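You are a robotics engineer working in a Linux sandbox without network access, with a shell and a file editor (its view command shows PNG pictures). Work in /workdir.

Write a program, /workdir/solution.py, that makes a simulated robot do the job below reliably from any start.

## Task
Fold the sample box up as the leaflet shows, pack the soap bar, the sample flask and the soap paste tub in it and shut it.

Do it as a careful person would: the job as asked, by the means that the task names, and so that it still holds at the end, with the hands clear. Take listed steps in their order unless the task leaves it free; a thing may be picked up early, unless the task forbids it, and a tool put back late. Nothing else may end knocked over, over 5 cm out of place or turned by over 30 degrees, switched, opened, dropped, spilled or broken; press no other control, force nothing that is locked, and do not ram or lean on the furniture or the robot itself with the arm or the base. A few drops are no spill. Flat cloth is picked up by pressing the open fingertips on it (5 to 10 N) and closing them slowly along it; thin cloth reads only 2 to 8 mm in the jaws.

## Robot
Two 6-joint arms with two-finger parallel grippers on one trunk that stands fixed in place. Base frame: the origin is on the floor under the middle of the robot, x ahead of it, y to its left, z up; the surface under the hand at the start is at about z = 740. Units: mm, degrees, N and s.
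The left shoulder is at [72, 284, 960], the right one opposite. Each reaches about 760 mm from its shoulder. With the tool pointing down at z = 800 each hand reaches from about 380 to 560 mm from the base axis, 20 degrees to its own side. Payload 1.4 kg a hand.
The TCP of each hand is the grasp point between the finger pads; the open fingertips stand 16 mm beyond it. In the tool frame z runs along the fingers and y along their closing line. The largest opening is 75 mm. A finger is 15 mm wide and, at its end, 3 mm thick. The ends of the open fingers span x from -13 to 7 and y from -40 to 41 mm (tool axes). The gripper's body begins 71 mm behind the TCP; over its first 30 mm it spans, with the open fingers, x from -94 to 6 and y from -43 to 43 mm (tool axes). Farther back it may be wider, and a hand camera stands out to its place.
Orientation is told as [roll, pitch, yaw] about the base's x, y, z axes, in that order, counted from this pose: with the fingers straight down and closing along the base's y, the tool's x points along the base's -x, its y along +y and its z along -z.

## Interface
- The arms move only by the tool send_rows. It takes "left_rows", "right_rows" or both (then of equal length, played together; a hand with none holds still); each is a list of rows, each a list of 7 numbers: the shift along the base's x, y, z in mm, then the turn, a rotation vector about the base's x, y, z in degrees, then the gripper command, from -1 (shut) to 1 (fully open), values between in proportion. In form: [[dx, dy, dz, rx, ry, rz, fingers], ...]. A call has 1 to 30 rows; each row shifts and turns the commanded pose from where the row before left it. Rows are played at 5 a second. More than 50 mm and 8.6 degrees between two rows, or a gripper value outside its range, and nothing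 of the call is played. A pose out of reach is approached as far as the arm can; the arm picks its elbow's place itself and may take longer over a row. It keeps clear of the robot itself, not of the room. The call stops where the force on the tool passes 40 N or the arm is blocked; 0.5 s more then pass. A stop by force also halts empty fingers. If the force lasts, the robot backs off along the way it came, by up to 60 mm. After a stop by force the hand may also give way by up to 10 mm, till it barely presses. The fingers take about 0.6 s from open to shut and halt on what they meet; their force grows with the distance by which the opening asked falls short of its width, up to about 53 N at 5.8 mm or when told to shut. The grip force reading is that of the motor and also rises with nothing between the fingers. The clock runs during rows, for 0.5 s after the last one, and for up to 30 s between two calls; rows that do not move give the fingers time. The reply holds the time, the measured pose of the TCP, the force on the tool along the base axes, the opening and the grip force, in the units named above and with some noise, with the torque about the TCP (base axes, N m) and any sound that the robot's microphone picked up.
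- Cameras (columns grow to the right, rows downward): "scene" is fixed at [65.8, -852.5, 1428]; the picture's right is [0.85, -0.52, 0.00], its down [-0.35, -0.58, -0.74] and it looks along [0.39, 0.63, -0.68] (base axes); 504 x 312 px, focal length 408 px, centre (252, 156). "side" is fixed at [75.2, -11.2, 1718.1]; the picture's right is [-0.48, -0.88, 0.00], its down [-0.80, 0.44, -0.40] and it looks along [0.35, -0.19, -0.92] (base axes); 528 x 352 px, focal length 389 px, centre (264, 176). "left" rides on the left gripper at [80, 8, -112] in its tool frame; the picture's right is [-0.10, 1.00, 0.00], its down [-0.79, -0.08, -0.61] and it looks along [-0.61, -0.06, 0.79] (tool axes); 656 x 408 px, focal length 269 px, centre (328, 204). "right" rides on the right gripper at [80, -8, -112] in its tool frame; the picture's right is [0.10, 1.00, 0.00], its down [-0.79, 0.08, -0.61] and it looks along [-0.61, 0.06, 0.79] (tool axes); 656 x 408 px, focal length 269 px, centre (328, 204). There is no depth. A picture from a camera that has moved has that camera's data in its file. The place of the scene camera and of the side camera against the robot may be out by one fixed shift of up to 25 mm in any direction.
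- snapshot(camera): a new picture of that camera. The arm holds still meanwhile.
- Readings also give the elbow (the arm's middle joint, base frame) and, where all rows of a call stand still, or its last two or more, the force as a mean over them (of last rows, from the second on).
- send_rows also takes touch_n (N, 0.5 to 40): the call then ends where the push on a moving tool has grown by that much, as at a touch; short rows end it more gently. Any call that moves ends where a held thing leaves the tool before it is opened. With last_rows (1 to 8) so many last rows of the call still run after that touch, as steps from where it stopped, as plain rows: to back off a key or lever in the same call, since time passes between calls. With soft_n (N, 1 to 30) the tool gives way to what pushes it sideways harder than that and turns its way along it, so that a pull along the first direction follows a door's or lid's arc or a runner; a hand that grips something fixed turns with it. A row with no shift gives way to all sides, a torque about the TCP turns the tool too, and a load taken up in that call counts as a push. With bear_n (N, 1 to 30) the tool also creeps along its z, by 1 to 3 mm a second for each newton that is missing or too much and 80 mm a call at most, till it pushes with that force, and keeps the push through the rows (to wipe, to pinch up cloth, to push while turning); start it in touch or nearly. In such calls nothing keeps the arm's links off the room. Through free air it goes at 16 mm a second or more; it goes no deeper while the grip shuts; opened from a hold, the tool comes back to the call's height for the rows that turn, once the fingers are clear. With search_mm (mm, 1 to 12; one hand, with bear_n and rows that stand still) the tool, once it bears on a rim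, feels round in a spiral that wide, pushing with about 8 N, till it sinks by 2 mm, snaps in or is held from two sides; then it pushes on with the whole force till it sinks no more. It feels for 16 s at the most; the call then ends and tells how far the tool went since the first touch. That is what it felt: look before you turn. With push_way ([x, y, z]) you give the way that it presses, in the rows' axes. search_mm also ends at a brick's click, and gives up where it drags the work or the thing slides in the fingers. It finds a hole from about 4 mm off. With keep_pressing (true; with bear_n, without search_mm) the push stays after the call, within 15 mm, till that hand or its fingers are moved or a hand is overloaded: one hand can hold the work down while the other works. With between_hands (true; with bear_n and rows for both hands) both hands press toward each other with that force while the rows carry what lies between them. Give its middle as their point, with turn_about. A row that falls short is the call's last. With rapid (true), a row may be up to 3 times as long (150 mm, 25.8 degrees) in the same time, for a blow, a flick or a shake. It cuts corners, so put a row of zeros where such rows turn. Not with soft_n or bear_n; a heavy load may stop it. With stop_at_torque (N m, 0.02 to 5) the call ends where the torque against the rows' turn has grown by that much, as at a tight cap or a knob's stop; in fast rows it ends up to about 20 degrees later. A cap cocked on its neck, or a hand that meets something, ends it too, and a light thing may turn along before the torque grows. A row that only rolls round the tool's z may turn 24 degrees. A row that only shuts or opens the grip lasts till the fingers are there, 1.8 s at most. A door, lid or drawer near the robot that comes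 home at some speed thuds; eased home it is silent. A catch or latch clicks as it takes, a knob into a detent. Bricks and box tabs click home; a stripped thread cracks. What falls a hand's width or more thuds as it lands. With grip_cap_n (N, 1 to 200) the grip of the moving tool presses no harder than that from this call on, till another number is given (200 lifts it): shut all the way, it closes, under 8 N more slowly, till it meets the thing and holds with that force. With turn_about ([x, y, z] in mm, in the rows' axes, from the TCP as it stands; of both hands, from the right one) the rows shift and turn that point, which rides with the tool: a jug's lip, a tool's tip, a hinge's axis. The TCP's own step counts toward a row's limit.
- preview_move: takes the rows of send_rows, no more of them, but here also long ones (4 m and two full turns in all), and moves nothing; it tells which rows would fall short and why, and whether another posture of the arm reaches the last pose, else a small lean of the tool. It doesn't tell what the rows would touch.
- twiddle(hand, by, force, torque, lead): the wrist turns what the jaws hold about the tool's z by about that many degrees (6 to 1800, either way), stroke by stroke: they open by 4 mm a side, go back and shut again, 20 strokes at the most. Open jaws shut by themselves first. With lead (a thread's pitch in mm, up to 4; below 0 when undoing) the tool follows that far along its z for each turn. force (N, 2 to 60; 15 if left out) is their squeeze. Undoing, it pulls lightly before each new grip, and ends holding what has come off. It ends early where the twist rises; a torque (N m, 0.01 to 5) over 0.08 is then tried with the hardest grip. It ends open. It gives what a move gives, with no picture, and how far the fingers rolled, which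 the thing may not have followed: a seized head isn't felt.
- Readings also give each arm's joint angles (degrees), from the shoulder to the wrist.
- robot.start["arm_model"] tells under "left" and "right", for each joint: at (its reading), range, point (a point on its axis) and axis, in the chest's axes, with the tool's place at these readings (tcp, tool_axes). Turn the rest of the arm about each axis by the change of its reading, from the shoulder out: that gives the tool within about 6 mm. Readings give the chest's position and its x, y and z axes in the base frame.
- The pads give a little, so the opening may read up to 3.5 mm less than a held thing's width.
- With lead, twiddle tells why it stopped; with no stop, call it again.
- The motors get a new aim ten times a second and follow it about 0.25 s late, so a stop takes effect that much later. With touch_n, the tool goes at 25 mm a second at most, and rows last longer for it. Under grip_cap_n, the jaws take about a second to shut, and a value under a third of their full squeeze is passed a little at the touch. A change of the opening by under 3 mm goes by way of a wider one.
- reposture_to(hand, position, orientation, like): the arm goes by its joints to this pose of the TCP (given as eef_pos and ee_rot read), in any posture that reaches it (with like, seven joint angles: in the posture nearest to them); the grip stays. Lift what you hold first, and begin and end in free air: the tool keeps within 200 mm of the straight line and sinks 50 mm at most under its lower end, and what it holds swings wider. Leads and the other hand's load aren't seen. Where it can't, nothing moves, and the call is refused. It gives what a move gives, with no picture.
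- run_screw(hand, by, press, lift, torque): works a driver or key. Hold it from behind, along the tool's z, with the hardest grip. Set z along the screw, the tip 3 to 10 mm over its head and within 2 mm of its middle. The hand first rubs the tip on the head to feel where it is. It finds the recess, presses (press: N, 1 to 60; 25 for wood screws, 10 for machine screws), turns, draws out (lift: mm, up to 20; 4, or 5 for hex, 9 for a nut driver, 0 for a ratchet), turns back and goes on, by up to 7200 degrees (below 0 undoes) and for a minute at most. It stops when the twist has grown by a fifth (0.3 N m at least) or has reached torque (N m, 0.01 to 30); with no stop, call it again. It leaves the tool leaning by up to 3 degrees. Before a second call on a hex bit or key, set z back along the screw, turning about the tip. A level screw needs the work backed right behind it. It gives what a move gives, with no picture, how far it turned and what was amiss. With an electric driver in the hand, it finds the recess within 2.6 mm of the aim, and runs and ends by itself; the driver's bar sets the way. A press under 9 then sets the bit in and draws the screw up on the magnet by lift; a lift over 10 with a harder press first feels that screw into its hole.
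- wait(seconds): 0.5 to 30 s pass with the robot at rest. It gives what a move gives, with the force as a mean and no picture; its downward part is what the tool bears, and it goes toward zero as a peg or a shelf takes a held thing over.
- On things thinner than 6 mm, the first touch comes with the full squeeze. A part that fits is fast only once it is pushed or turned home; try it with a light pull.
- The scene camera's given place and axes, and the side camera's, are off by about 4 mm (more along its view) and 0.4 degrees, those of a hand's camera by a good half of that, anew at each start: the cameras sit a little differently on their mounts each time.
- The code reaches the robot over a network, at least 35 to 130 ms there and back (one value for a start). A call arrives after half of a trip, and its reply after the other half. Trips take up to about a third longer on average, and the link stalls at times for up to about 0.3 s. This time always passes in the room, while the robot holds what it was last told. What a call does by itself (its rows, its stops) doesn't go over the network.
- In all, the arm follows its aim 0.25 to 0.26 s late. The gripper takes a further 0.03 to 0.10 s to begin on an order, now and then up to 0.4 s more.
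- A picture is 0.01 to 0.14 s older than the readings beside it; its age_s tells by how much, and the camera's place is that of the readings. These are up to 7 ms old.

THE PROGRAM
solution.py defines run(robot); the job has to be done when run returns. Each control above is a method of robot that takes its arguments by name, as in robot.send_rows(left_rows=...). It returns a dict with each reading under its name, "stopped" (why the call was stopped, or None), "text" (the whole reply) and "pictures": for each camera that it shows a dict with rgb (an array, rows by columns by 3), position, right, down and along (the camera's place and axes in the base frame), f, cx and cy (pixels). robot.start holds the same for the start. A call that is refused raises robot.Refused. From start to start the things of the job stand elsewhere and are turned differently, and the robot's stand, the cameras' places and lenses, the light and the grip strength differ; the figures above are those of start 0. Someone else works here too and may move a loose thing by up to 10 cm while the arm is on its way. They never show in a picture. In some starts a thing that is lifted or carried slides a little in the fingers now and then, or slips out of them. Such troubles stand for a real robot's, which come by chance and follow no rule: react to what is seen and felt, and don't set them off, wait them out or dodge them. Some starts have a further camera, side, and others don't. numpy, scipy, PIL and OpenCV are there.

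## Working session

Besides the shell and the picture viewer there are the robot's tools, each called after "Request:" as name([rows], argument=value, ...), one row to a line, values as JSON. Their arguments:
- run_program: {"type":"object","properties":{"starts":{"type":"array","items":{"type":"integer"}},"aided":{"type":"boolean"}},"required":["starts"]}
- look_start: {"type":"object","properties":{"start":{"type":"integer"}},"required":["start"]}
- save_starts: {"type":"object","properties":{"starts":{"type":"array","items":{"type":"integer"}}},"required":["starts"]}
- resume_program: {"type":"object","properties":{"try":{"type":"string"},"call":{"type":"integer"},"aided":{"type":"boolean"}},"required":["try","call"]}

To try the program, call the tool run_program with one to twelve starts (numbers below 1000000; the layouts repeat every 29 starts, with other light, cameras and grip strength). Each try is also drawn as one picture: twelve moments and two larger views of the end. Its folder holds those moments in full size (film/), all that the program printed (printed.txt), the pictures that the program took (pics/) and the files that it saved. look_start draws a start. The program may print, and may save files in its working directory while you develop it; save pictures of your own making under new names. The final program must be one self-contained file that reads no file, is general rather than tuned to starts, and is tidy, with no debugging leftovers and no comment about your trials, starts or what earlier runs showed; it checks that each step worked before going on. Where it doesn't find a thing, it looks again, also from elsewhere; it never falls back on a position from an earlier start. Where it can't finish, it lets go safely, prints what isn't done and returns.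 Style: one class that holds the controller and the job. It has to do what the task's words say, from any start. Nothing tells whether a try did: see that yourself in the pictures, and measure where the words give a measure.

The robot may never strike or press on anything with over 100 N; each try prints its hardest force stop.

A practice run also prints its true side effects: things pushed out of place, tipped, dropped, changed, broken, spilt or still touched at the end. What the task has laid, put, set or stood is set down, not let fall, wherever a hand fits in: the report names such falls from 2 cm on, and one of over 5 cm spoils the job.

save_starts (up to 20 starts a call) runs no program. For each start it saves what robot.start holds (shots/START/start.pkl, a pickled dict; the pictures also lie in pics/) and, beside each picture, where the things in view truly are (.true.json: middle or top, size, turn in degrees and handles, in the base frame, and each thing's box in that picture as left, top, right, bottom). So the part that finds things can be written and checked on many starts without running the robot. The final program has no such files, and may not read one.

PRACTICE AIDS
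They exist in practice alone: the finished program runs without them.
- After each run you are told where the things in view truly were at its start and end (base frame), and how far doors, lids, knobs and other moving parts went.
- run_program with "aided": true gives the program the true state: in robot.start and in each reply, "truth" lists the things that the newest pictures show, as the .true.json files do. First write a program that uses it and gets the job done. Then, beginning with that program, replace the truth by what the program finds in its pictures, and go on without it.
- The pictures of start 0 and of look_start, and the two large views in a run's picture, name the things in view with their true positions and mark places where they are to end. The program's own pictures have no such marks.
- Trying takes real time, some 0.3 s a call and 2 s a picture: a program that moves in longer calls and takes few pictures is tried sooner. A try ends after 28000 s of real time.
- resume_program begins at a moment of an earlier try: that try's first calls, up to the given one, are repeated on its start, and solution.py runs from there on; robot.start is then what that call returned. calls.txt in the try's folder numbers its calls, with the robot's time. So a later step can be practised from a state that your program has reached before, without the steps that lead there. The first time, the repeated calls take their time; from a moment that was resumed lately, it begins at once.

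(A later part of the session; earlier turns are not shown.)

```bash
cd /workdir && wc -l src/* && cat src/10_motion.py
```

```text
   317 src/00_head.py
    67 src/03_vision.py
   180 src/04_box.py
    54 src/04s_samples.py
    98 src/05_strokes.py
     3 src/08_class.py
   165 src/10_motion.py
   222 src/20_calib.py
   120 src/25_track.py
   137 src/30_plan.py
   209 src/40_fold.py
    80 src/45_front.py
   107 src/47_pack.py
   133 src/48_lid.py
   165 src/60_job.py
     4 src/90_run.py
  2061 total
    def __init__(self, robot):
        self.robot = robot
        self.reading = robot.start
        self.box = None
        self.sightings = []
        self.angles = dict.fromkeys(PANELS, 0.0)
        self.room = []
        self.items = {}
        self.overbent = {}
        self.clicks = 0
        self.creased = self.locked = False
        self.fallen = set()
        self.whites = {}
        self.scene_shift = np.zeros(3)
        self.variant = 0
        self.failures = Counter()
        self.arms = {}
        for hand in HANDS:
            side = SIGN[hand]
            right = unit((-0.0975 * side, 0.9952, 0))
            down = unit(np.cross((-0.6091, -0.0597 * side, 0.7908), right))
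            q = self.read_joints(hand)
            self.arms[hand] = SimpleNamespace(
                sent=self.read_pose(hand), aim=q, width=self.reading[hand + "_width"], way=np.zeros(6),
                trim=np.zeros(6), push=np.zeros(6), last=q, play=np.zeros(6), error=np.zeros(22), stand=np.eye(4), load=np.zeros((0, 3)), misses=[],
                mount=frame(np.c_[right, down, np.cross(right, down)], (79.6, 7.8 * side, -112.1 - TIP)))

    # ---- the arms

    def read_pose(self, hand):
        rotation = Rotation.from_euler("xyz", self.reading[hand + "_ee_rot"], degrees=True).as_matrix()
        return frame(rotation, self.reading[hand + "_eef_pos"]) @ DOWN

    def read_joints(self, hand):
        return joints_for(hand, self.read_pose(hand) @ shift(0, 0, TIP))

    @staticmethod
    def error_terms(hand, q, play):
        """How an arm's zero errors, give under weight and play enter its true joint angles."""
        load = weight_torque(hand, q) - (0, 9, 5, 0, 0, 0)
        return np.c_[np.eye(6), np.diag(load)[:, 1:5], -np.diag(play)]

    def true_joints(self, hand):
        arm, q = self.arms[hand], self.read_joints(hand)
        return q + self.error_terms(hand, q, arm.play) @ arm.error[:16]

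    def tip(self, hand):
        """Where the fingertips truly are."""
        return self.pose_at(hand, self.true_joints(hand))

    def aim(self, hand):
        """Where the fingertips were last sent."""
        return self.pose_at(hand, self.arms[hand].aim)

    def pose_at(self, hand, q):
        return self.arms[hand].stand @ forward(hand, q)

    def joints(self, hand, pose):
        return joints_for(hand, inverse(self.arms[hand].stand) @ pose)

    def row(self, hand, q, width, push):
        """The row that brings the true joints to q, leading each joint by its friction."""
        arm = self.arms[hand]
        arm.way = np.clip(arm.way + (q - arm.aim) / 0.2, -1, 1)
        arm.trim = arm.trim * np.exp(-np.abs(q - arm.aim) / 3)
        arm.aim, arm.width, arm.push = q, width, push
        weight = weight_torque(hand, q)
        lead = lead_for(hand, q, push[:3], push[3:])[0] + (FRICTION + LOAD_FRICTION * weight) * arm.way - SAG * weight + arm.trim
        motor = q - self.error_terms(hand, q - arm.error[:6], arm.way) @ arm.error[:16] + lead
        motor = np.clip(motor, JOINT_RANGE[:, 0] + (1, 1, 18, 1, 1, 1), JOINT_RANGE[:, 1] - 1)
        pose = forward(hand, motor) @ shift(0, 0, -TIP)
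        step = gap(arm.sent, pose)
        step /= max(1, np.linalg.norm(step[:3]) / 49.5, np.linalg.norm(step[3:]) / 8.5)
        arm.sent = nudge(arm.sent, step)
        return [*map(float, step), float(np.clip(width / 37.5 - 1, -1, 1))]

    def play(self, tracks, **options):
        """Plays lists of (joints, opening), one entry a row, for one hand or both together."""
        count = max(map(len, tracks.values()))
        for first in range(0, count, 30):
            rows = {hand + "_rows": [self.row(hand, *track[min(i, len(track) - 1)])
                                     for i in range(first, min(first + 30, count))]
                    for hand, track in tracks.items()}
            self.note(self.robot.send_rows(**rows, **options))
            if self.reading["stopped"] or "hand out of reach" in self.reading["text"]:
                self.recover(tracks)
                return False
        return True

    def recover(self, halted):
        """Gives both arms a known command again after a stop; a hand that held still presses on as before."""
        for hand, arm in self.arms.items():
            arm.sent = self.read_pose(hand)
            try:
                self.note(self.robot.reposture_to(hand=hand, position=list(self.reading[hand + "_eef_pos"]),
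                                                  orientation=list(self.reading[hand + "_ee_rot"])))
            except self.robot.Refused:
                pass
        for hand, arm in self.arms.items():
            push, arm.push = arm.push, np.zeros(6)
            arm.aim, arm.way = self.true_joints(hand), np.zeros(6)
            if hand not in halted and push[:3].any():
                self.bear(hand, push[:3])

    def note(self, reading):
        self.reading = reading
        self.clicks += sum(line.count("click") for line in reading["text"].splitlines() if "heard" in line)
        for hand, arm in self.arms.items():
            q = self.read_joints(hand)
            moved = np.abs(q - arm.last) > 0.15
            arm.play = np.clip(arm.play + moved * (q - arm.last) / 0.2, -1, 1)
            arm.last = np.where(moved, q, arm.last)

    def track(self, hand, poses, width=None, speed=60, push=(0, 0, 0), at=FREE):
        """Rows along straight lines through fingertip poses, at a speed in mm a second.

        The push (N, at a place in the tool's axes) builds up evenly on the way.
        """
        arm = self.arms[hand]
        width, push = arm.width if width is None else width, np.r_[push, at]
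        poses = [self.aim(hand), *poses]
        steps = [gap(a, b) for a, b in zip(poses, poses[1:])]
        times = np.cumsum([0] + [max(np.linalg.norm(s[:3]) * 5 / speed, np.linalg.norm(s[3:]) / min(6, speed / 8), 1e-3)
                                 for s in steps])
        count = np.ceil(max(times[-1], np.linalg.norm((push - arm.push)[:3]) / 4))
        rows = []
        for part in np.arange(1, count + 1) / count:
            i = min(np.searchsorted(times, part * times[-1]) - 1, len(steps) - 1)
            pose = nudge(poses[i], steps[i] * (part * times[-1] - times[i]) / (times[i + 1] - times[i]))
            rows.append((self.joints(hand, pose), width, arm.push + part * (push - arm.push)))
        return rows

    def move(self, hand, *poses, width=None, speed=60, push=(0, 0, 0), at=FREE, **options):
        return self.play({hand: self.track(hand, poses or [self.aim(hand)], width, speed, push, at)}, **options)

    def bear(self, hand, push, at=FREE):
        """Builds a push up on the spot, or a gentler one where so long a lead counts as a blocked arm."""
        push = push * lead_for(hand, self.arms[hand].aim, push, at)[1]
        return any(self.move(hand, push=0.5 * part * push, at=at) and self.move(hand, push=part * push, at=at) for part in (1, 0.75))

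    def swing(self, hand, stops, width):
        """Takes an arm through sets of joint angles by turning all joints evenly."""
        arm, rows = self.arms[hand], []
        for start, end in zip([arm.aim, *stops], stops):
            fine = forward(hand, np.linspace(start, end, 6))
            steps = np.array([gap(a, b) for a, b in zip(fine, fine[1:])])
            count = 5 * max(np.linalg.norm(steps[:, :3], axis=1).max() / 32, np.linalg.norm(steps[:, 3:], axis=1).max() / 7.5)
            rows += [*np.linspace(start, end, int(count) + 2)[1:], end]
        return self.play({hand: [(q, width, np.zeros(6)) for q in rows]})

    def grip(self, hand, width, **options):
        self.play({hand: [(self.arms[hand].aim, width, self.arms[hand].push)]}, **options)

    def settle(self, hand, within=1.0, tries=3):
        """Trims the command, in free air, till the fingertips rest on their aim."""
        arm = self.arms[hand]
        for _ in range(tries):
            if np.linalg.norm(gap(self.tip(hand), self.aim(hand))[:3]) < within:
                break
            miss = arm.aim - self.true_joints(hand)
            back = miss * np.sign(arm.way) < -0.1
            arm.trim = np.where(back, -0.15 * np.sign(miss), np.clip(arm.trim + 0.8 * miss, -3, 3))
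            arm.way = np.where(np.abs(miss) > 0.1, np.sign(miss), arm.way)
            self.play({hand: [(arm.aim, arm.width, arm.push)] * 2})
```

```bash
cd /workdir && cat src/60_job.py src/47_pack.py
```

```text
    # ---- the job

    def better_place(self, stroke, hold, limit, least):
        """A route to where a stroke costs under a limit, or else the least, with that cost."""
        best = None
        for count, route in enumerate(self.box_routes()):
            way = self.plan(stroke, route[-1], hold, least)
            if way and self.carry_way(route[-1], []):
                least, best = way.cost, route
            if best and least < limit + count / 200:
                break
        return best, least

    def prepare(self, stroke, hold=None, limit=2.5):
        """The way to do a stroke, after the box has been slid to where that goes well."""
        way = self.plan(stroke, self.box, hold)
        for _ in range(3):
            if way and way.cost < limit + 0.7 or not self.can_slide():
                break
            route, least = self.better_place(stroke, hold, limit, way.cost - 0.7 if way else 99)
            if not route:
                break
            self.move_box(route)
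            way, limit = self.plan(stroke, self.box, hold), max(limit, least)
        if not way:
            raise InterruptedError("no arm can get at it")
        return way

    def in_way(self, route):
        """The samples that the box would meet on a route."""
        points = carry(np.array(route), self.card_points()).reshape(-1, 3)
        return [name for name, pose in self.items.items()
                if not self.is_inside(name) and block_distance(points, sample_block(name, pose)).min() < 4]

    def move_box(self, route):
        for name in self.in_way(route):
            self.pack(name, route)
            self.withdraw()
        self.slide_box(route)

    def can_slide(self):
        return max(self.angles[name] for name in SIDES) > 40

    def fold_panel(self, name):
        angle = 102 if name == "lid flap" else 140
        while angle > 90 and not self.can_slide() and not self.plan(self.lift_stroke(name, angle - 90), self.box):
            angle -= 10
        way = self.prepare(self.lift_stroke(name, angle - 90))
        if self.angles[name] < 19:
            self.lift(name, way)
        else:
            self.straddle(name, way)
        self.pinch_up(name, way, angle)

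    def fold_wing(self, name):
        self.overbent[name] = self.overbent.get(name, 148) + 5
        self.flatten(name, self.prepare(self.lift_stroke(name, 50)), self.overbent[name])

    def fold_ear(self, name):
        start, hold = max(self.angles[name], 0), hold_stroke((-45, 35, 105, 180, 250), STEADY)
        for end in (150, 125, 105, 85, 65):
            way = self.plan(self.ear_stroke(name, start, end), self.box, hold, 5.3)
            if way and (end == 150 or rest_angle(end) > start + 20):
                break
        else:
            end = 150 if start > 20 else 85
            way = self.prepare(self.ear_stroke(name, start, end), hold, 3.8)
        self.hold_down(way.hold, STEADY)
        self.twist_ear(name, way, start, end)

    def crease_front(self, name):
        way = self.prepare(self.lift_stroke(name, 0, 40), limit=1.8)
        self.lift(name, way)
        self.creased = True
        self.go(way, lift_pose(0, 56, 40), width=60)

    def fold_front(self):
        way = self.prepare(self.roll_stroke(), hold_stroke(), 4.5)
        self.hold_down(way.hold)
        self.roll_front(way)
        self.lock_front(way)

    def fold_back(self):
        way = self.prepare(self.open_stroke(), hold_stroke(), 3.5)
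        self.hold_down(way.hold)
        self.raise_lid(way)

    def pack(self, name, route=()):
        self.find_sample(name)
        if self.is_packed(name):
            return
        for margin in (10, -3, -20):
            self.room = furniture(self.table, margin)
            way = self.plan_transfer(name, route)
            aside = not route and (not way or way.cost > 7) and self.roomier_place(name)
            self.room = furniture(self.table, 10)
            if aside:
                return self.move_box(aside)
            if way:
                return self.transfer(name, way)
        self.fallen.discard(name)
        raise InterruptedError("no arm can get at it")

    def shut_box(self):
        self.shut_lid(self.prepare(self.shut_stroke(), self.tuck_stroke(), 4))

    def open_steps(self):
        """The steps that are not yet done, in their order, each as its words, its action and the panels that it moves."""
        angles = self.angles
        lid_flat, lid_shut = self.edge("lid")[2] < 32, angles["back wall"] + angles["lid"] > 172
        steps = [(angles[name] < 76, f"fold the {name} up", partial(self.fold_panel, name), [name]) for name in SIDES]
        steps += [(angles[name] < 80 and lid_flat, f"fold the {name} in", partial(self.fold_ear, name), [name]) for name in EARS]
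        steps += [(not self.locked and self.edge("inner wall")[2] < (6 if self.creased else 16), "crease the inner wall",
                   partial(self.crease_front, "inner wall"), FRONT[:3]), (not self.locked, "roll the front wall over", self.fold_front, FRONT)]
        for name in WINGS:
            steps += [(lid_flat and angles[name] < 72, f"fold the {name} up", partial(self.fold_panel, name), [name]),
                      (lid_flat and (angles[name] < 90 or name not in self.overbent), f"fold the {name} in", partial(self.fold_wing, name), [name])]
        steps += [(lid_flat and angles["lid flap"] < 42, "fold the lid flap in", partial(self.fold_panel, "lid flap"), ["lid flap"]),
                  (lid_flat, "fold the back wall up", self.fold_back, LID[:2])]
        for name in sorted(SAMPLES, key=lambda name: self.failures[f"pack the {name}"]):
            steps.append((not lid_shut and not self.is_packed(name), f"pack the {name}", partial(self.pack, name), FRONT[:1]))
        steps.append((not lid_shut, "shut the lid", self.shut_box, LID[:3]))
        steps = [step for needed, *step in steps if needed]
        if not self.can_slide():
            ways = [self.plan(self.lift_stroke(name, 50), self.box) or self.plan(self.lift_stroke(name, 0), self.box) for name in SIDES]
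            if ways[1] and (not ways[0] or ways[1].cost < ways[0].cost):
                steps[:2] = steps[1::-1]
        return steps

    def withdraw(self):
        """Lets go and takes both hands away."""
        for hand, arm in self.arms.items():
            if arm.push.any():
                self.move(hand)
            if self.reading[hand + "_width"] > arm.width + 1.5:
                self.grip(hand, self.reading[hand + "_width"] + 14, grip_cap_n=200)
        for hand in sorted(HANDS, key=lambda hand: -self.aim(hand)[2, 3]):
            height = self.aim(hand)[2, 3] - TABLE
            if height < 30:
                self.move(hand, self.aim(hand) @ shift(0, 0, height - 40))
            self.travel(hand, REST)

    def work(self):
        self.survey()
        self.observe()
        tries = Counter()
        while steps := self.open_steps():
            words, action, focus = steps[0]
            if tries[words] > 6:
                print("Not done:", "; ".join(step[0] for step in steps))
                return
            self.variant = tries[words]
            tries[words] += 1
            self.attempt(words, action, focus)
        print("The box is folded, packed and shut.")

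    def attempt(self, words, action, focus):
        try:
            action()
        except (InterruptedError, self.robot.Refused) as trouble:
            print(f"Could not {words}: {trouble}")
            self.failures[words] += 1
        self.withdraw()
        self.observe(focus)

    # ---- packing

    def sample_ways(self, name, askew, first, second):
        """Ways to hold a sample at one of the second places with a grip that also serves at one of the first."""
        ways = []
        for hand in HANDS:
            firsts = self.ways_for(hand, sample_stroke(name, first, sample_grips(name, askew)), self.box)
            if firsts := firsts[:12] + firsts[12::len(firsts) // 24 + 1]:
                shared = np.array([way.grip for way in firsts]), np.array([way.cost for way in firsts])
                ways += self.ways_for(hand, sample_stroke(name, second, shared), self.box)
        return sorted(ways, key=lambda way: way.cost)

    def lying(self, name):
        """Where a sample's underside is, in the box."""
        return inverse(self.box) @ self.items[name] @ shift(0, 0, -SAMPLES[name][0][2] / 2)

    def is_inside(self, name):
        return name in self.items and np.all(np.abs(self.lying(name)[:2, 3]) < (88, 80))

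    def is_packed(self, name):
        """Whether a sample was set down in the box, clear of where the wings and the flap come down, and leaves room for the others."""
        if not self.is_inside(name) or name in self.fallen:
            return False
        (length, width, _), pose = SAMPLES[name][0], self.lying(name)
        reach = np.abs(pose[:2, :2]) @ (length / 2, width / 2) if length > width else width / 2
        off = np.abs(carry(self.slots(name)[0] - pose, np.outer((-0.5, 0.5), (length - width) * EX))[..., :2]).max((1, 2)).min()
        in_way = off > 8 and any(self.slots(other)[1].min() > 4 for other in SAMPLES if not self.is_inside(other))
        return np.all(np.abs(pose[:2, 3] - (0, 7)) + reach < (79, 71)) and pose[2, 3] < 12 and not in_way

    def free_places(self, name, route=()):
        """Places on the mat where a sample can be put down clear of all else, and of the box on a route."""
        x, y, yaw = grid(range(-385, 0, 45), range(-480, 441, 45), range(0, 360, 45))
        places = self.table @ shift(x, y, 0) @ turn(EZ, yaw)
        blocks = BODY + furniture(self.table, 10) + [block for box in (self.box, *route) for block in self.loose_blocks(box, (name,), -9)]
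        blocks.append((self.box, (-90, -80, 0), (90, 80, 50)))
        places = places[(clearance((carry(places, [(-25, 0, 0), (25, 0, 0)]), 28), blocks) > 18) & (places[:, 0, 3] > 220)]
        return inverse(self.box) @ places, np.linalg.norm((places - self.items[name])[:, :3, 3], axis=1) / 400

    def slots(self, name):
        """A sample's places in the box; those that another sample takes up cost most."""
        (length, width, height), across, along = SAMPLES[name]
        x, yaw = grid(across, range(0, 360, 180 if length > width else 30))
        places = shift(x, along, CARD) @ turn(EZ, yaw)
        ends = carry(self.box @ places, [(end * (length - width) / 2, 0, height / 2) for end in (-1, 0, 1)])
        return places, np.clip(-clearance((ends, width / 2), self.room + self.loose_blocks(self.box, (*PANELS, name))), 0, None)

    def plan_transfer(self, name, route):
        """The way to put a sample out of a route's way, or else into the box, if need be by way of a better place on the mat."""
        here, slots = ([self.lying(name)], [0]), self.slots(name)
        if route:
            return next(iter(self.sample_ways(name, True, here, self.free_places(name, route))), None)
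        ways = self.sample_ways(name, False, here, slots)
        if not ways or ways[0].cost > 3.5:
            stops = self.sample_ways(name, False, slots, self.free_places(name))
            stops = list({way.base.tobytes(): way for way in stops[::-1] if not ways or way.cost < ways[0].cost - 1}.values())
            if stops:
                ways = self.sample_ways(name, True, here, ([way.base for way in stops], [way.cost for way in stops])) or ways
        return ways[0] if ways else None

    def roomier_place(self, name):
        """Where the box hinders taking a sample up or putting it in, a route to where it doesn't."""
        pick = self.plan(sample_stroke(name, ([self.lying(name)], [0]), sample_grips(name, True), PANELS), self.box)
        put = sample_stroke(name, self.slots(name), sample_grips(name, False))
        if not pick or self.is_inside(name):
            return None
        balls = np.r_[pick.balls[0], [self.items[name][:3, 3]]], np.r_[pick.balls[1], 50]
        if clearance(balls, self.loose_blocks(self.box, SAMPLES)) > 10 and self.plan(put, self.box, None, 6):
            return None
        routes = (route for route in self.box_routes()
                  if clearance(balls, self.loose_blocks(route[-1], SAMPLES)) > 25 and name not in self.in_way(route))
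        return next((route for route in islice(routes, 0, 200, 4) if self.plan(put, route[-1], None, 4)), None)

    def transfer(self, name, put):
        """Takes a sample to where a way puts it."""
        hand, (length, width, height) = put.hand, SAMPLES[name][0]
        pick = SimpleNamespace(hand=hand, base=self.lying(name), grip=put.grip)

        def held():
            return self.reading[hand + "_width"] > 12

        self.come_to(pick, shift(0, 0, 35), width + 20)
        self.check_sample(name, self.look(hand))
        pick.base = self.lying(name)
        self.go(pick, shift(0, 0, 25))
        self.settle(hand, 2)
        self.go(pick, np.eye(4), speed=30)
        self.settle(hand, 3, 1)
        self.grip(hand, 0, grip_cap_n=7)
        self.grip(hand, 0)
        self.grip(hand, 0, grip_cap_n=40)
        del self.items[name]
        self.arms[hand].load = carry(inverse(put.grip), [(end * (length - width) / 2, 0, height) for end in (-1, 1)])
        if held() and self.go(pick, shift(0, 0, 20)):
            self.travel(hand, self.joints(hand, self.place_of(put, shift(0, 0, 65 if put.base[2, 3] > 1 else 20))))
        if held():
            self.settle(hand, 2)
            self.go(put, shift(0, 0, 10), speed=40)
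        if held():
            self.settle(hand, 2)
            self.go(put, np.eye(4), push=-4 * EZ, speed=12)
        self.fallen = self.fallen - {name} if held() else self.fallen | {name}
        self.arms[hand].load = np.zeros((0, 3))
        self.items[name] = self.tip(hand) @ inverse(put.grip) @ shift(0, 0, height / 2)
        self.go(put)
        self.grip(hand, self.reading[hand + "_width"] + 11, grip_cap_n=200)
        self.move(hand, shift(0, 0, 55) @ self.aim(hand))
```

```bash
cd /workdir && cat src/00_head.py
```

```text
"""Folds the sample box, packs the three soap samples in it and shuts it."""
from collections import Counter
from contextlib import suppress
from functools import partial
from itertools import islice
from types import SimpleNamespace

import cv2
import numpy as np
from scipy.optimize import least_squares
from scipy.sparse.csgraph import dijkstra
from scipy.spatial import cKDTree
from scipy.spatial.transform import Rotation

HANDS = ("left", "right")
SIGN = {"left": 1, "right": -1}
OTHER = {"left": "right", "right": "left"}
EX, EY, EZ = np.eye(3)
DOWN = np.diag([-1.0, 1.0, -1.0, 1.0])
TABLE = 740.0
CARD = 2.8
TIP = 16.0
HOLD = 20.0
STEADY = 12.0
PRESS = 23.0
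BITE = 14.0
FORK, WIDE_FORK = 46.0, 74.0
TUCK = 110.0
SHOULDER = 28.0
LONGEST_LEAD = 112.0
FREE = np.zeros(3)
RAIL = np.array([-94.0, 0, -82])
STIFFNESS = np.array([80.0, 80, 80, 10, 10, 10])
FRICTION = np.array([0.43, 0.66, 0.88, 0.97, 0.78, 0.75])
LOAD_FRICTION = np.array([0, 0.073, 0, 0, 0, 0])
SAG = np.array([0, 0.025, 0.02, 0, 1.1, 0])
JOINT_RANGE = np.array([[-148, 173], [-88, 118], [2, 175], [-88, 88], [2, 178], [-118, 118]], float)
LINKS = ((20, 0, 0), (0, 0, 264), (245, 0, 60), (74, 0, 0), (0, 0, 0), (166.3 + TIP, 0, -44))
BODY = [(np.eye(4), (-400, -450, 790), (182, 450, 875)), (np.eye(4), (0, -45, 0), (105, 45, 1800)),
        (np.eye(4), (0, 240, 860), (120, 360, 1010)), (np.eye(4), (0, -360, 860), (120, -240, 1010))]
REST = np.array([-10.0, -12, 95, 80, 90, 0])
FINGER_BALLS = np.array([(-6, 12, -66, 13), (-45, 12, -68, 12), (-84, 12, -78, 12), (-2, 6, -38, 8), (-17, 5, -36, 7),
                         (-33, 5, -45, 7), (-22, 2, -26, 4), (-62, 8, -70, 10)], float)
HAND_BALLS = np.array([(x, y, -89, 14) for x in (-11, -47, -83) for y in (-32, 0, 32)]
                      + [(-44, 0, z, 30) for z in (-120, -150, -182)] + [(30, 0, -137, 12), (84, 0, -134, 22)], float)
ARM_BALLS = {1: np.array([(0, 0, z, 42) for z in (140, 200, 264)], float),
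             2: np.array([(x, 0, 60, 36) for x in (60, 110, 155, 200, 245)], float),
             3: np.array([(74, 0, 72, 40), (35, 0, 25, 32)], float)}

CELL, MAP = 7, 170
# The free part of the mat, from the middle of the leaflet; x points to the wall behind it.
MAT = np.array([(100, -545), (100, -210), (-96, -210), (-96, 210), (100, 210), (100, 535), (-450, 535), (-450, -545)], float)
# Each panel: its parent, the middle of its crease, the way it lies from there, its half length and its width.
PANELS = {
    "left side": ("floor", (-91.5, 0), 180, 78.2, 49), "right side": ("floor", (91.5, 0), 0, 78.2, 49),
    "left front ear": ("left side", (-115.8, -78.2), -90, 22.7, 58.8),
    "right front ear": ("right side", (115.8, -78.2), -90, 22.7, 58.8),
    "left back ear": ("left side", (-115.8, 78.2), 90, 22.7, 55.3),
    "right back ear": ("right side", (115.8, 78.2), 90, 22.7, 55.3),
    "front wall": ("floor", (0, -81.5), -90, 90.5, 49.1), "wall top": ("front wall", (0, -130.6), -90, 87, 6.8),
    "inner wall": ("wall top", (0, -137.4), -90, 87, 45.8), "back wall": ("floor", (0, 81.5), 90, 90.5, 49),
    "lid": ("back wall", (0, 130.5), 90, 87, 152.9), "lid flap": ("lid", (0, 283.4), 90, 80, 40.1),
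    "left lid wing": ("lid", (-87, 207), 180, 69, 39), "right lid wing": ("lid", (87, 207), 0, 69, 39)}
SIDES, EARS, WINGS = (tuple(name for name in PANELS if kind in name) for kind in ("side", "ear", "wing"))
FRONT = ("front wall", "wall top", "inner wall", "left front ear", "right front ear")
LID = ("back wall", "lid", "lid flap", "left lid wing", "right lid wing")
# Each sample: its size, the places across the box that it may take, and its place along the box.
SAMPLES = {"sample flask": ((100, 42, 21), (-18, 0, 18), 44), "soap bar": ((78, 50, 22), (-33, 33), -18),
           "soap paste tub": ((55, 55, 21), (-44, 44, -40, 40), -20)}
# The colours of each sample: a hue, how far it may be off, and the least saturation.
HUES = {"sample flask": ((210, 22, 0.5), (355, 12, 0.5)), "soap bar": ((130, 25, 0.45),), "soap paste tub": ((22, 11, 0.45),)}
# Half of the flat blank's outline, from the middle of its floor; the lid lies toward +y.
OUTLINE = np.array([
    (0, -183.2), (32.5, -183.2), (34.5, -186.2), (66.5, -186.2), (68.5, -183.2), (87, -183.2), (87, -138),
    (np.nan, np.nan), (93, -137), (129, -137), (138.5, -115), (138.5, -78.2), (140.5, -78.2), (140.5, 78.2),
    (138.5, 78.2), (138.5, 109), (128.7, 133.5), (93, 133.5), (np.nan, np.nan), (93.9, 137.9), (101.5, 142.7),
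    (109, 150.7), (115, 159.3), (120.5, 169.5), (126, 183), (126, 261.4), (87, 276), (np.nan, np.nan),
    (80.4, 283.4), (71, 323.5), (0, 323.5)])
BLANK = np.array([corner for corner in np.r_[OUTLINE, OUTLINE[::-1] * (-1, 1)] if np.isfinite(corner[0])], np.float32)
# Silhouette of one open finger as its hand's camera sees it, from the TCP in tool axes.
FINGER = np.array([
    (6, 61.4, -59.2), (6, 61.5, -51.7), (6, 52.1, -28.9), (6, 44.7, -11.2), (6, 40.1, 15), (6, 37.5, 15.6),
    (-5.2, 37.5, 16), (-19.1, 37.5, 0.2), (-35.7, 37.5, -25.2)])


def unit(v):
    v = np.asarray(v, float)
    return v / np.maximum(np.linalg.norm(v, axis=-1, keepdims=True), 1e-9)


def turn(axis, degrees):
    """Pose, or poses, turned about a unit axis through the origin."""
    x, y, z = axis
    cross = np.array([[0, -z, y, 0], [z, 0, -x, 0], [-y, x, 0, 0], [0, 0, 0, 0]])
    angle = np.radians(np.asarray(degrees, float))[..., None, None]
    return np.eye(4) + np.sin(angle) * cross + (1 - np.cos(angle)) * (cross @ cross)


def frame(rotation=np.eye(3), origin=(0, 0, 0)):
    pose = np.eye(4)
    pose[:3, :3], pose[:3, 3] = rotation[:3, :3], origin
    return pose


def shift(x, y, z):
    pose = np.tile(np.eye(4), np.broadcast(x, y, z).shape + (1, 1))
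    pose[..., 0, 3], pose[..., 1, 3], pose[..., 2, 3] = x, y, z
    return pose


def grid(*ranges):
    """All combinations of the ranges' values, as one flat array for each range."""
    return [part.ravel().astype(float) for part in np.meshgrid(*ranges, indexing="ij")]


COMPASS = turn(EZ, np.arange(5, 360, 10))[:, :3, 0]


def inverse(pose):
    return np.linalg.inv(pose)


def carry(pose, points):
    """A point or a row of points, taken along by a pose or by each of many poses."""
    points = np.asarray(points, float)
    origin = pose[..., :3, 3] if points.ndim == 1 else pose[..., None, :3, 3]
    return points @ np.swapaxes(pose[..., :3, :3], -1, -2) + origin


def gap(start, end):
    """Shift and rotation vector (degrees) that lead from one pose to another."""
    spin = Rotation.from_matrix(end[:3, :3] @ start[:3, :3].T).as_rotvec(degrees=True)
    return np.r_[end[:3, 3] - start[:3, 3], spin]


def nudge(pose, step):
    """The pose after a shift and a turn about its own origin."""
    angle = np.linalg.norm(step[3:])
    return frame(turn(unit(step[3:]), angle) @ pose, pose[:3, 3] + step[:3])


def on_table(x, y, yaw):
    return shift(x, y, TABLE) @ turn(EZ, yaw)


def heading(pose):
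    return np.degrees(np.arctan2(pose[1, 0], pose[0, 0]))


def joint_axes(hand):
    return -SIGN[hand] * EZ, EY, EY, EY, SIGN[hand] * EZ, -SIGN[hand] * EX


def links(hand, q):
    """Poses of an arm's six links, each from its joint, and last that of the fingertips."""
    pose, poses = shift(60, 300 * SIGN[hand], 960), []
    for axis, angle, link in zip(joint_axes(hand), np.moveaxis(q - (0, 0, 90, 0, 90, 0), -1, 0), LINKS):
        poses.append(pose @ turn(axis, angle))
        pose = poses[-1] @ shift(*link)
    return poses + [pose @ turn(EY, 90)]


def forward(hand, q):
    return links(hand, q)[-1]


def joints_for(hand, pose):
    """Joint angles for fingertip poses; out of reach, the elbow comes out under its range."""
    side = SIGN[hand]
    x, y, z = np.moveaxis(carry(pose, (-44, 0, -166.3 - TIP)) - (60, 300 * side, 960), -1, 0)
    yaw = np.arctan2(y, x)
    local = turn(EZ, -np.degrees(yaw)) @ pose
    pitch = (np.arctan2(-local[..., 2, 2], local[..., 0, 2]) + np.pi / 2) % (2 * np.pi) - np.pi / 2
    swing = np.arcsin(np.clip(local[..., 1, 2], -1, 1))
    out, up = np.hypot(x, y) - 20 - 74 * np.cos(pitch), z + 74 * np.sin(pitch)
    upper, fore = 264.0, np.hypot(245, 60)
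    cosine = (out ** 2 + up ** 2 - upper ** 2 - fore ** 2) / (2 * upper * fore)
    bend = np.arccos(np.clip(cosine, -1, 1)) - np.arccosh(np.maximum(cosine, 1))
    shoulder = np.arctan2(out, up) - np.arctan2(fore * np.sin(bend), upper + fore * np.cos(bend))
    elbow = bend + np.arctan2(60, 245)
    rest = turn(EZ, -np.degrees(swing)) @ turn(EY, -np.degrees(pitch)) @ local
    return np.degrees(np.stack([-side * yaw, shoulder, elbow, pitch - shoulder - elbow + np.pi / 2,
                                np.pi / 2 + side * swing, -side * np.arctan2(rest[..., 2, 1], rest[..., 1, 1])], -1))


def leeway(q):
    """Degrees left to the nearest joint limit or to the stretched elbow."""
    return np.minimum(np.minimum(q - JOINT_RANGE[:, 0], JOINT_RANGE[:, 1] - q).min(-1), (q[..., 2] - 24) / 2)


def joint_torque(hand, poses, point, force):
    """Torque in N m on each joint from a force at a point."""
    return np.stack([(np.cross(pose[..., :3, :3] @ axis, point - pose[..., :3, 3]) * force).sum(-1)
                     for pose, axis in zip(poses, joint_axes(hand))], -1) / 1000


def lead_for(hand, q, force, at=FREE):
    """How far the command has to lead the joints to push with a force, and the share of it that they are given."""
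    poses = links(hand, q)
    lead = np.degrees(joint_torque(hand, poses, carry(poses[6], at), force) / STIFFNESS)
    share = LONGEST_LEAD / np.maximum(np.linalg.norm(carry(forward(hand, q + lead) - poses[6], -TIP * EZ), axis=-1), LONGEST_LEAD)
    return lead * share[..., None], share


def weight_torque(hand, q):
    """Rough torque of the arm's own weight on each joint."""
    poses = links(hand, q)
    points = np.array(poses)[:, :3, 3]
    centres = (points[1] + points[2]) / 2, (points[2] + points[3]) / 2, points[4], points[4] + 70 * poses[6][:3, 2]
    return sum(joint_torque(hand, poses, centre, -weight * EZ) * (np.arange(6) <= link)
               for link, centre, weight in zip((1, 2, 3, 4), centres, (13.7, 9.8, 7.8, 6.9)))


def hand_balls(tip, width):
    """Balls (centre, radius) that cover a gripper and its camera, but for the ends of the fingers."""
    fingers = [carry(tip @ shift(0, side * width / 2, 0), FINGER_BALLS[:, :3] * (1, side, 1)) for side in (1, -1)]
    return (np.concatenate(fingers + [carry(tip, HAND_BALLS[:, :3])], -2),
            np.r_[FINGER_BALLS[:, 3], FINGER_BALLS[:, 3], HAND_BALLS[:, 3]])


def tip_balls(tip, width):
    """Balls that cover the ends of the fingers."""
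    ends = [carry(tip @ shift(0, side * (width / 2 + 1), 0), [(2, 0, -4), (-5, 0, -6), (2, 0, -16), (-14, 0, -16)]) for side in (1, -1)]
    return np.concatenate(ends, -2), np.full(8, 4)


def arm_balls(hand, q, width):
    poses = links(hand, q)
    parts = [hand_balls(poses[6], width)] + [(carry(poses[link], balls[:, :3]), balls[:, 3]) for link, balls in ARM_BALLS.items()]
    return np.concatenate([centres for centres, _ in parts], -2), np.concatenate([radii for _, radii in parts])


def block_distance(points, block):
    """Distance of points from a block, given as its pose with its lowest and highest corner."""
    pose, low, high = block
    local = (points - pose[:3, 3]) @ pose[:3, :3]
    beyond = np.maximum(low - local, local - high)
    return np.linalg.norm(np.maximum(beyond, 0), axis=-1) + np.minimum(beyond.max(-1), 0)


def sample_block(name, pose):
    return pose, *np.outer((-0.5, 0.5), SAMPLES[name][0])


def clearance(balls, blocks):
    """Least distance between a set of balls, or each of many sets, and some blocks."""
    centres, radii = balls
    return np.min([(block_distance(centres, block) - radii).min(-1) for block in blocks], 0, initial=999)


def ball_distance(balls, others):
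    """Least distance between each set of balls and one other set."""
    (centres, radii), (points, sizes) = balls, others
    squares = (centres ** 2).sum(-1)[..., None] - 2 * centres @ points.T + (points ** 2).sum(-1)
    return (np.sqrt(np.abs(squares)) - radii[:, None] - sizes).min((-1, -2))


def tightness(spare, ample):
    """What it costs to have less room to spare than is ample."""
    return 4 * np.clip(1 - spare / ample, 0, 1) ** 3 + 99 * (spare < 0)


def flat_crease(name):
    """A crease's frame on the flat blank: x along it, y toward its panel, z up."""
    _, middle, way, _, _ = PANELS[name]
    return shift(*middle, CARD / 2) @ turn(EZ, way - 90)


def rest_angle(bend):
    """The angle to which a crease springs back after it was bent so far."""
    return 0.6 * bend - 1


def folded(angles):
    """For each panel, the pose that takes it from the flat blank to where the folds put it."""
    poses = {"floor": np.eye(4)}
    for name, (parent, *_) in PANELS.items():
        poses[name] = poses[parent] @ flat_crease(name) @ turn(EX, angles[name]) @ inverse(flat_crease(name))
    return poses


def project(view, camera, points):
    """Pixels of points as a camera at the given pose sees them."""
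    local = (points - camera[:3, 3]) @ camera[:3, :3]
    return local[..., :2] / np.maximum(local[..., 2:], 1) * view["f"] + (view["cx"] - 0.5, view["cy"] - 0.5)


def unproject(view, camera, pixels, height):
    """Points at a height that the pixels show."""
    flat = (np.asarray(pixels, float) - (view["cx"] - 0.5, view["cy"] - 0.5)) / view["f"]
    rays = flat @ camera[:3, :2].T + camera[:3, 2]
    return camera[:3, 3] + rays * (height - camera[2, 3]) / np.minimum(rays[..., 2:], -1e-3)


def sample(image, pixels, outside=np.nan):
    grid = np.asarray(pixels, np.float32).reshape(-1, pixels.shape[-2], 2)
    values = cv2.remap(image, grid, None, cv2.INTER_LINEAR, borderValue=(outside,) * 3)
    return values.reshape(pixels.shape[:-1] + image.shape[2:])


def edge_points(corners, spacing):
    """Points along the lines that join some corners on the blank's upper face, each with its outward normal."""
    points = []
    for a, b in zip(corners, corners[1:]):
        length = np.linalg.norm(b - a)
        if length > 6:
            way, count = (b - a) / length, max(1, int(length / spacing))
            for along in (np.arange(count) + 0.5) / count * (length - 2) + 1:
                points.append([(*(a + along * way), CARD), (way[1], -way[0], 0)])
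    return np.array(points)


def outline_points(spacing):
    half = edge_points(OUTLINE, spacing)
    return np.r_[half, half * (-1, 1, 1)]
```

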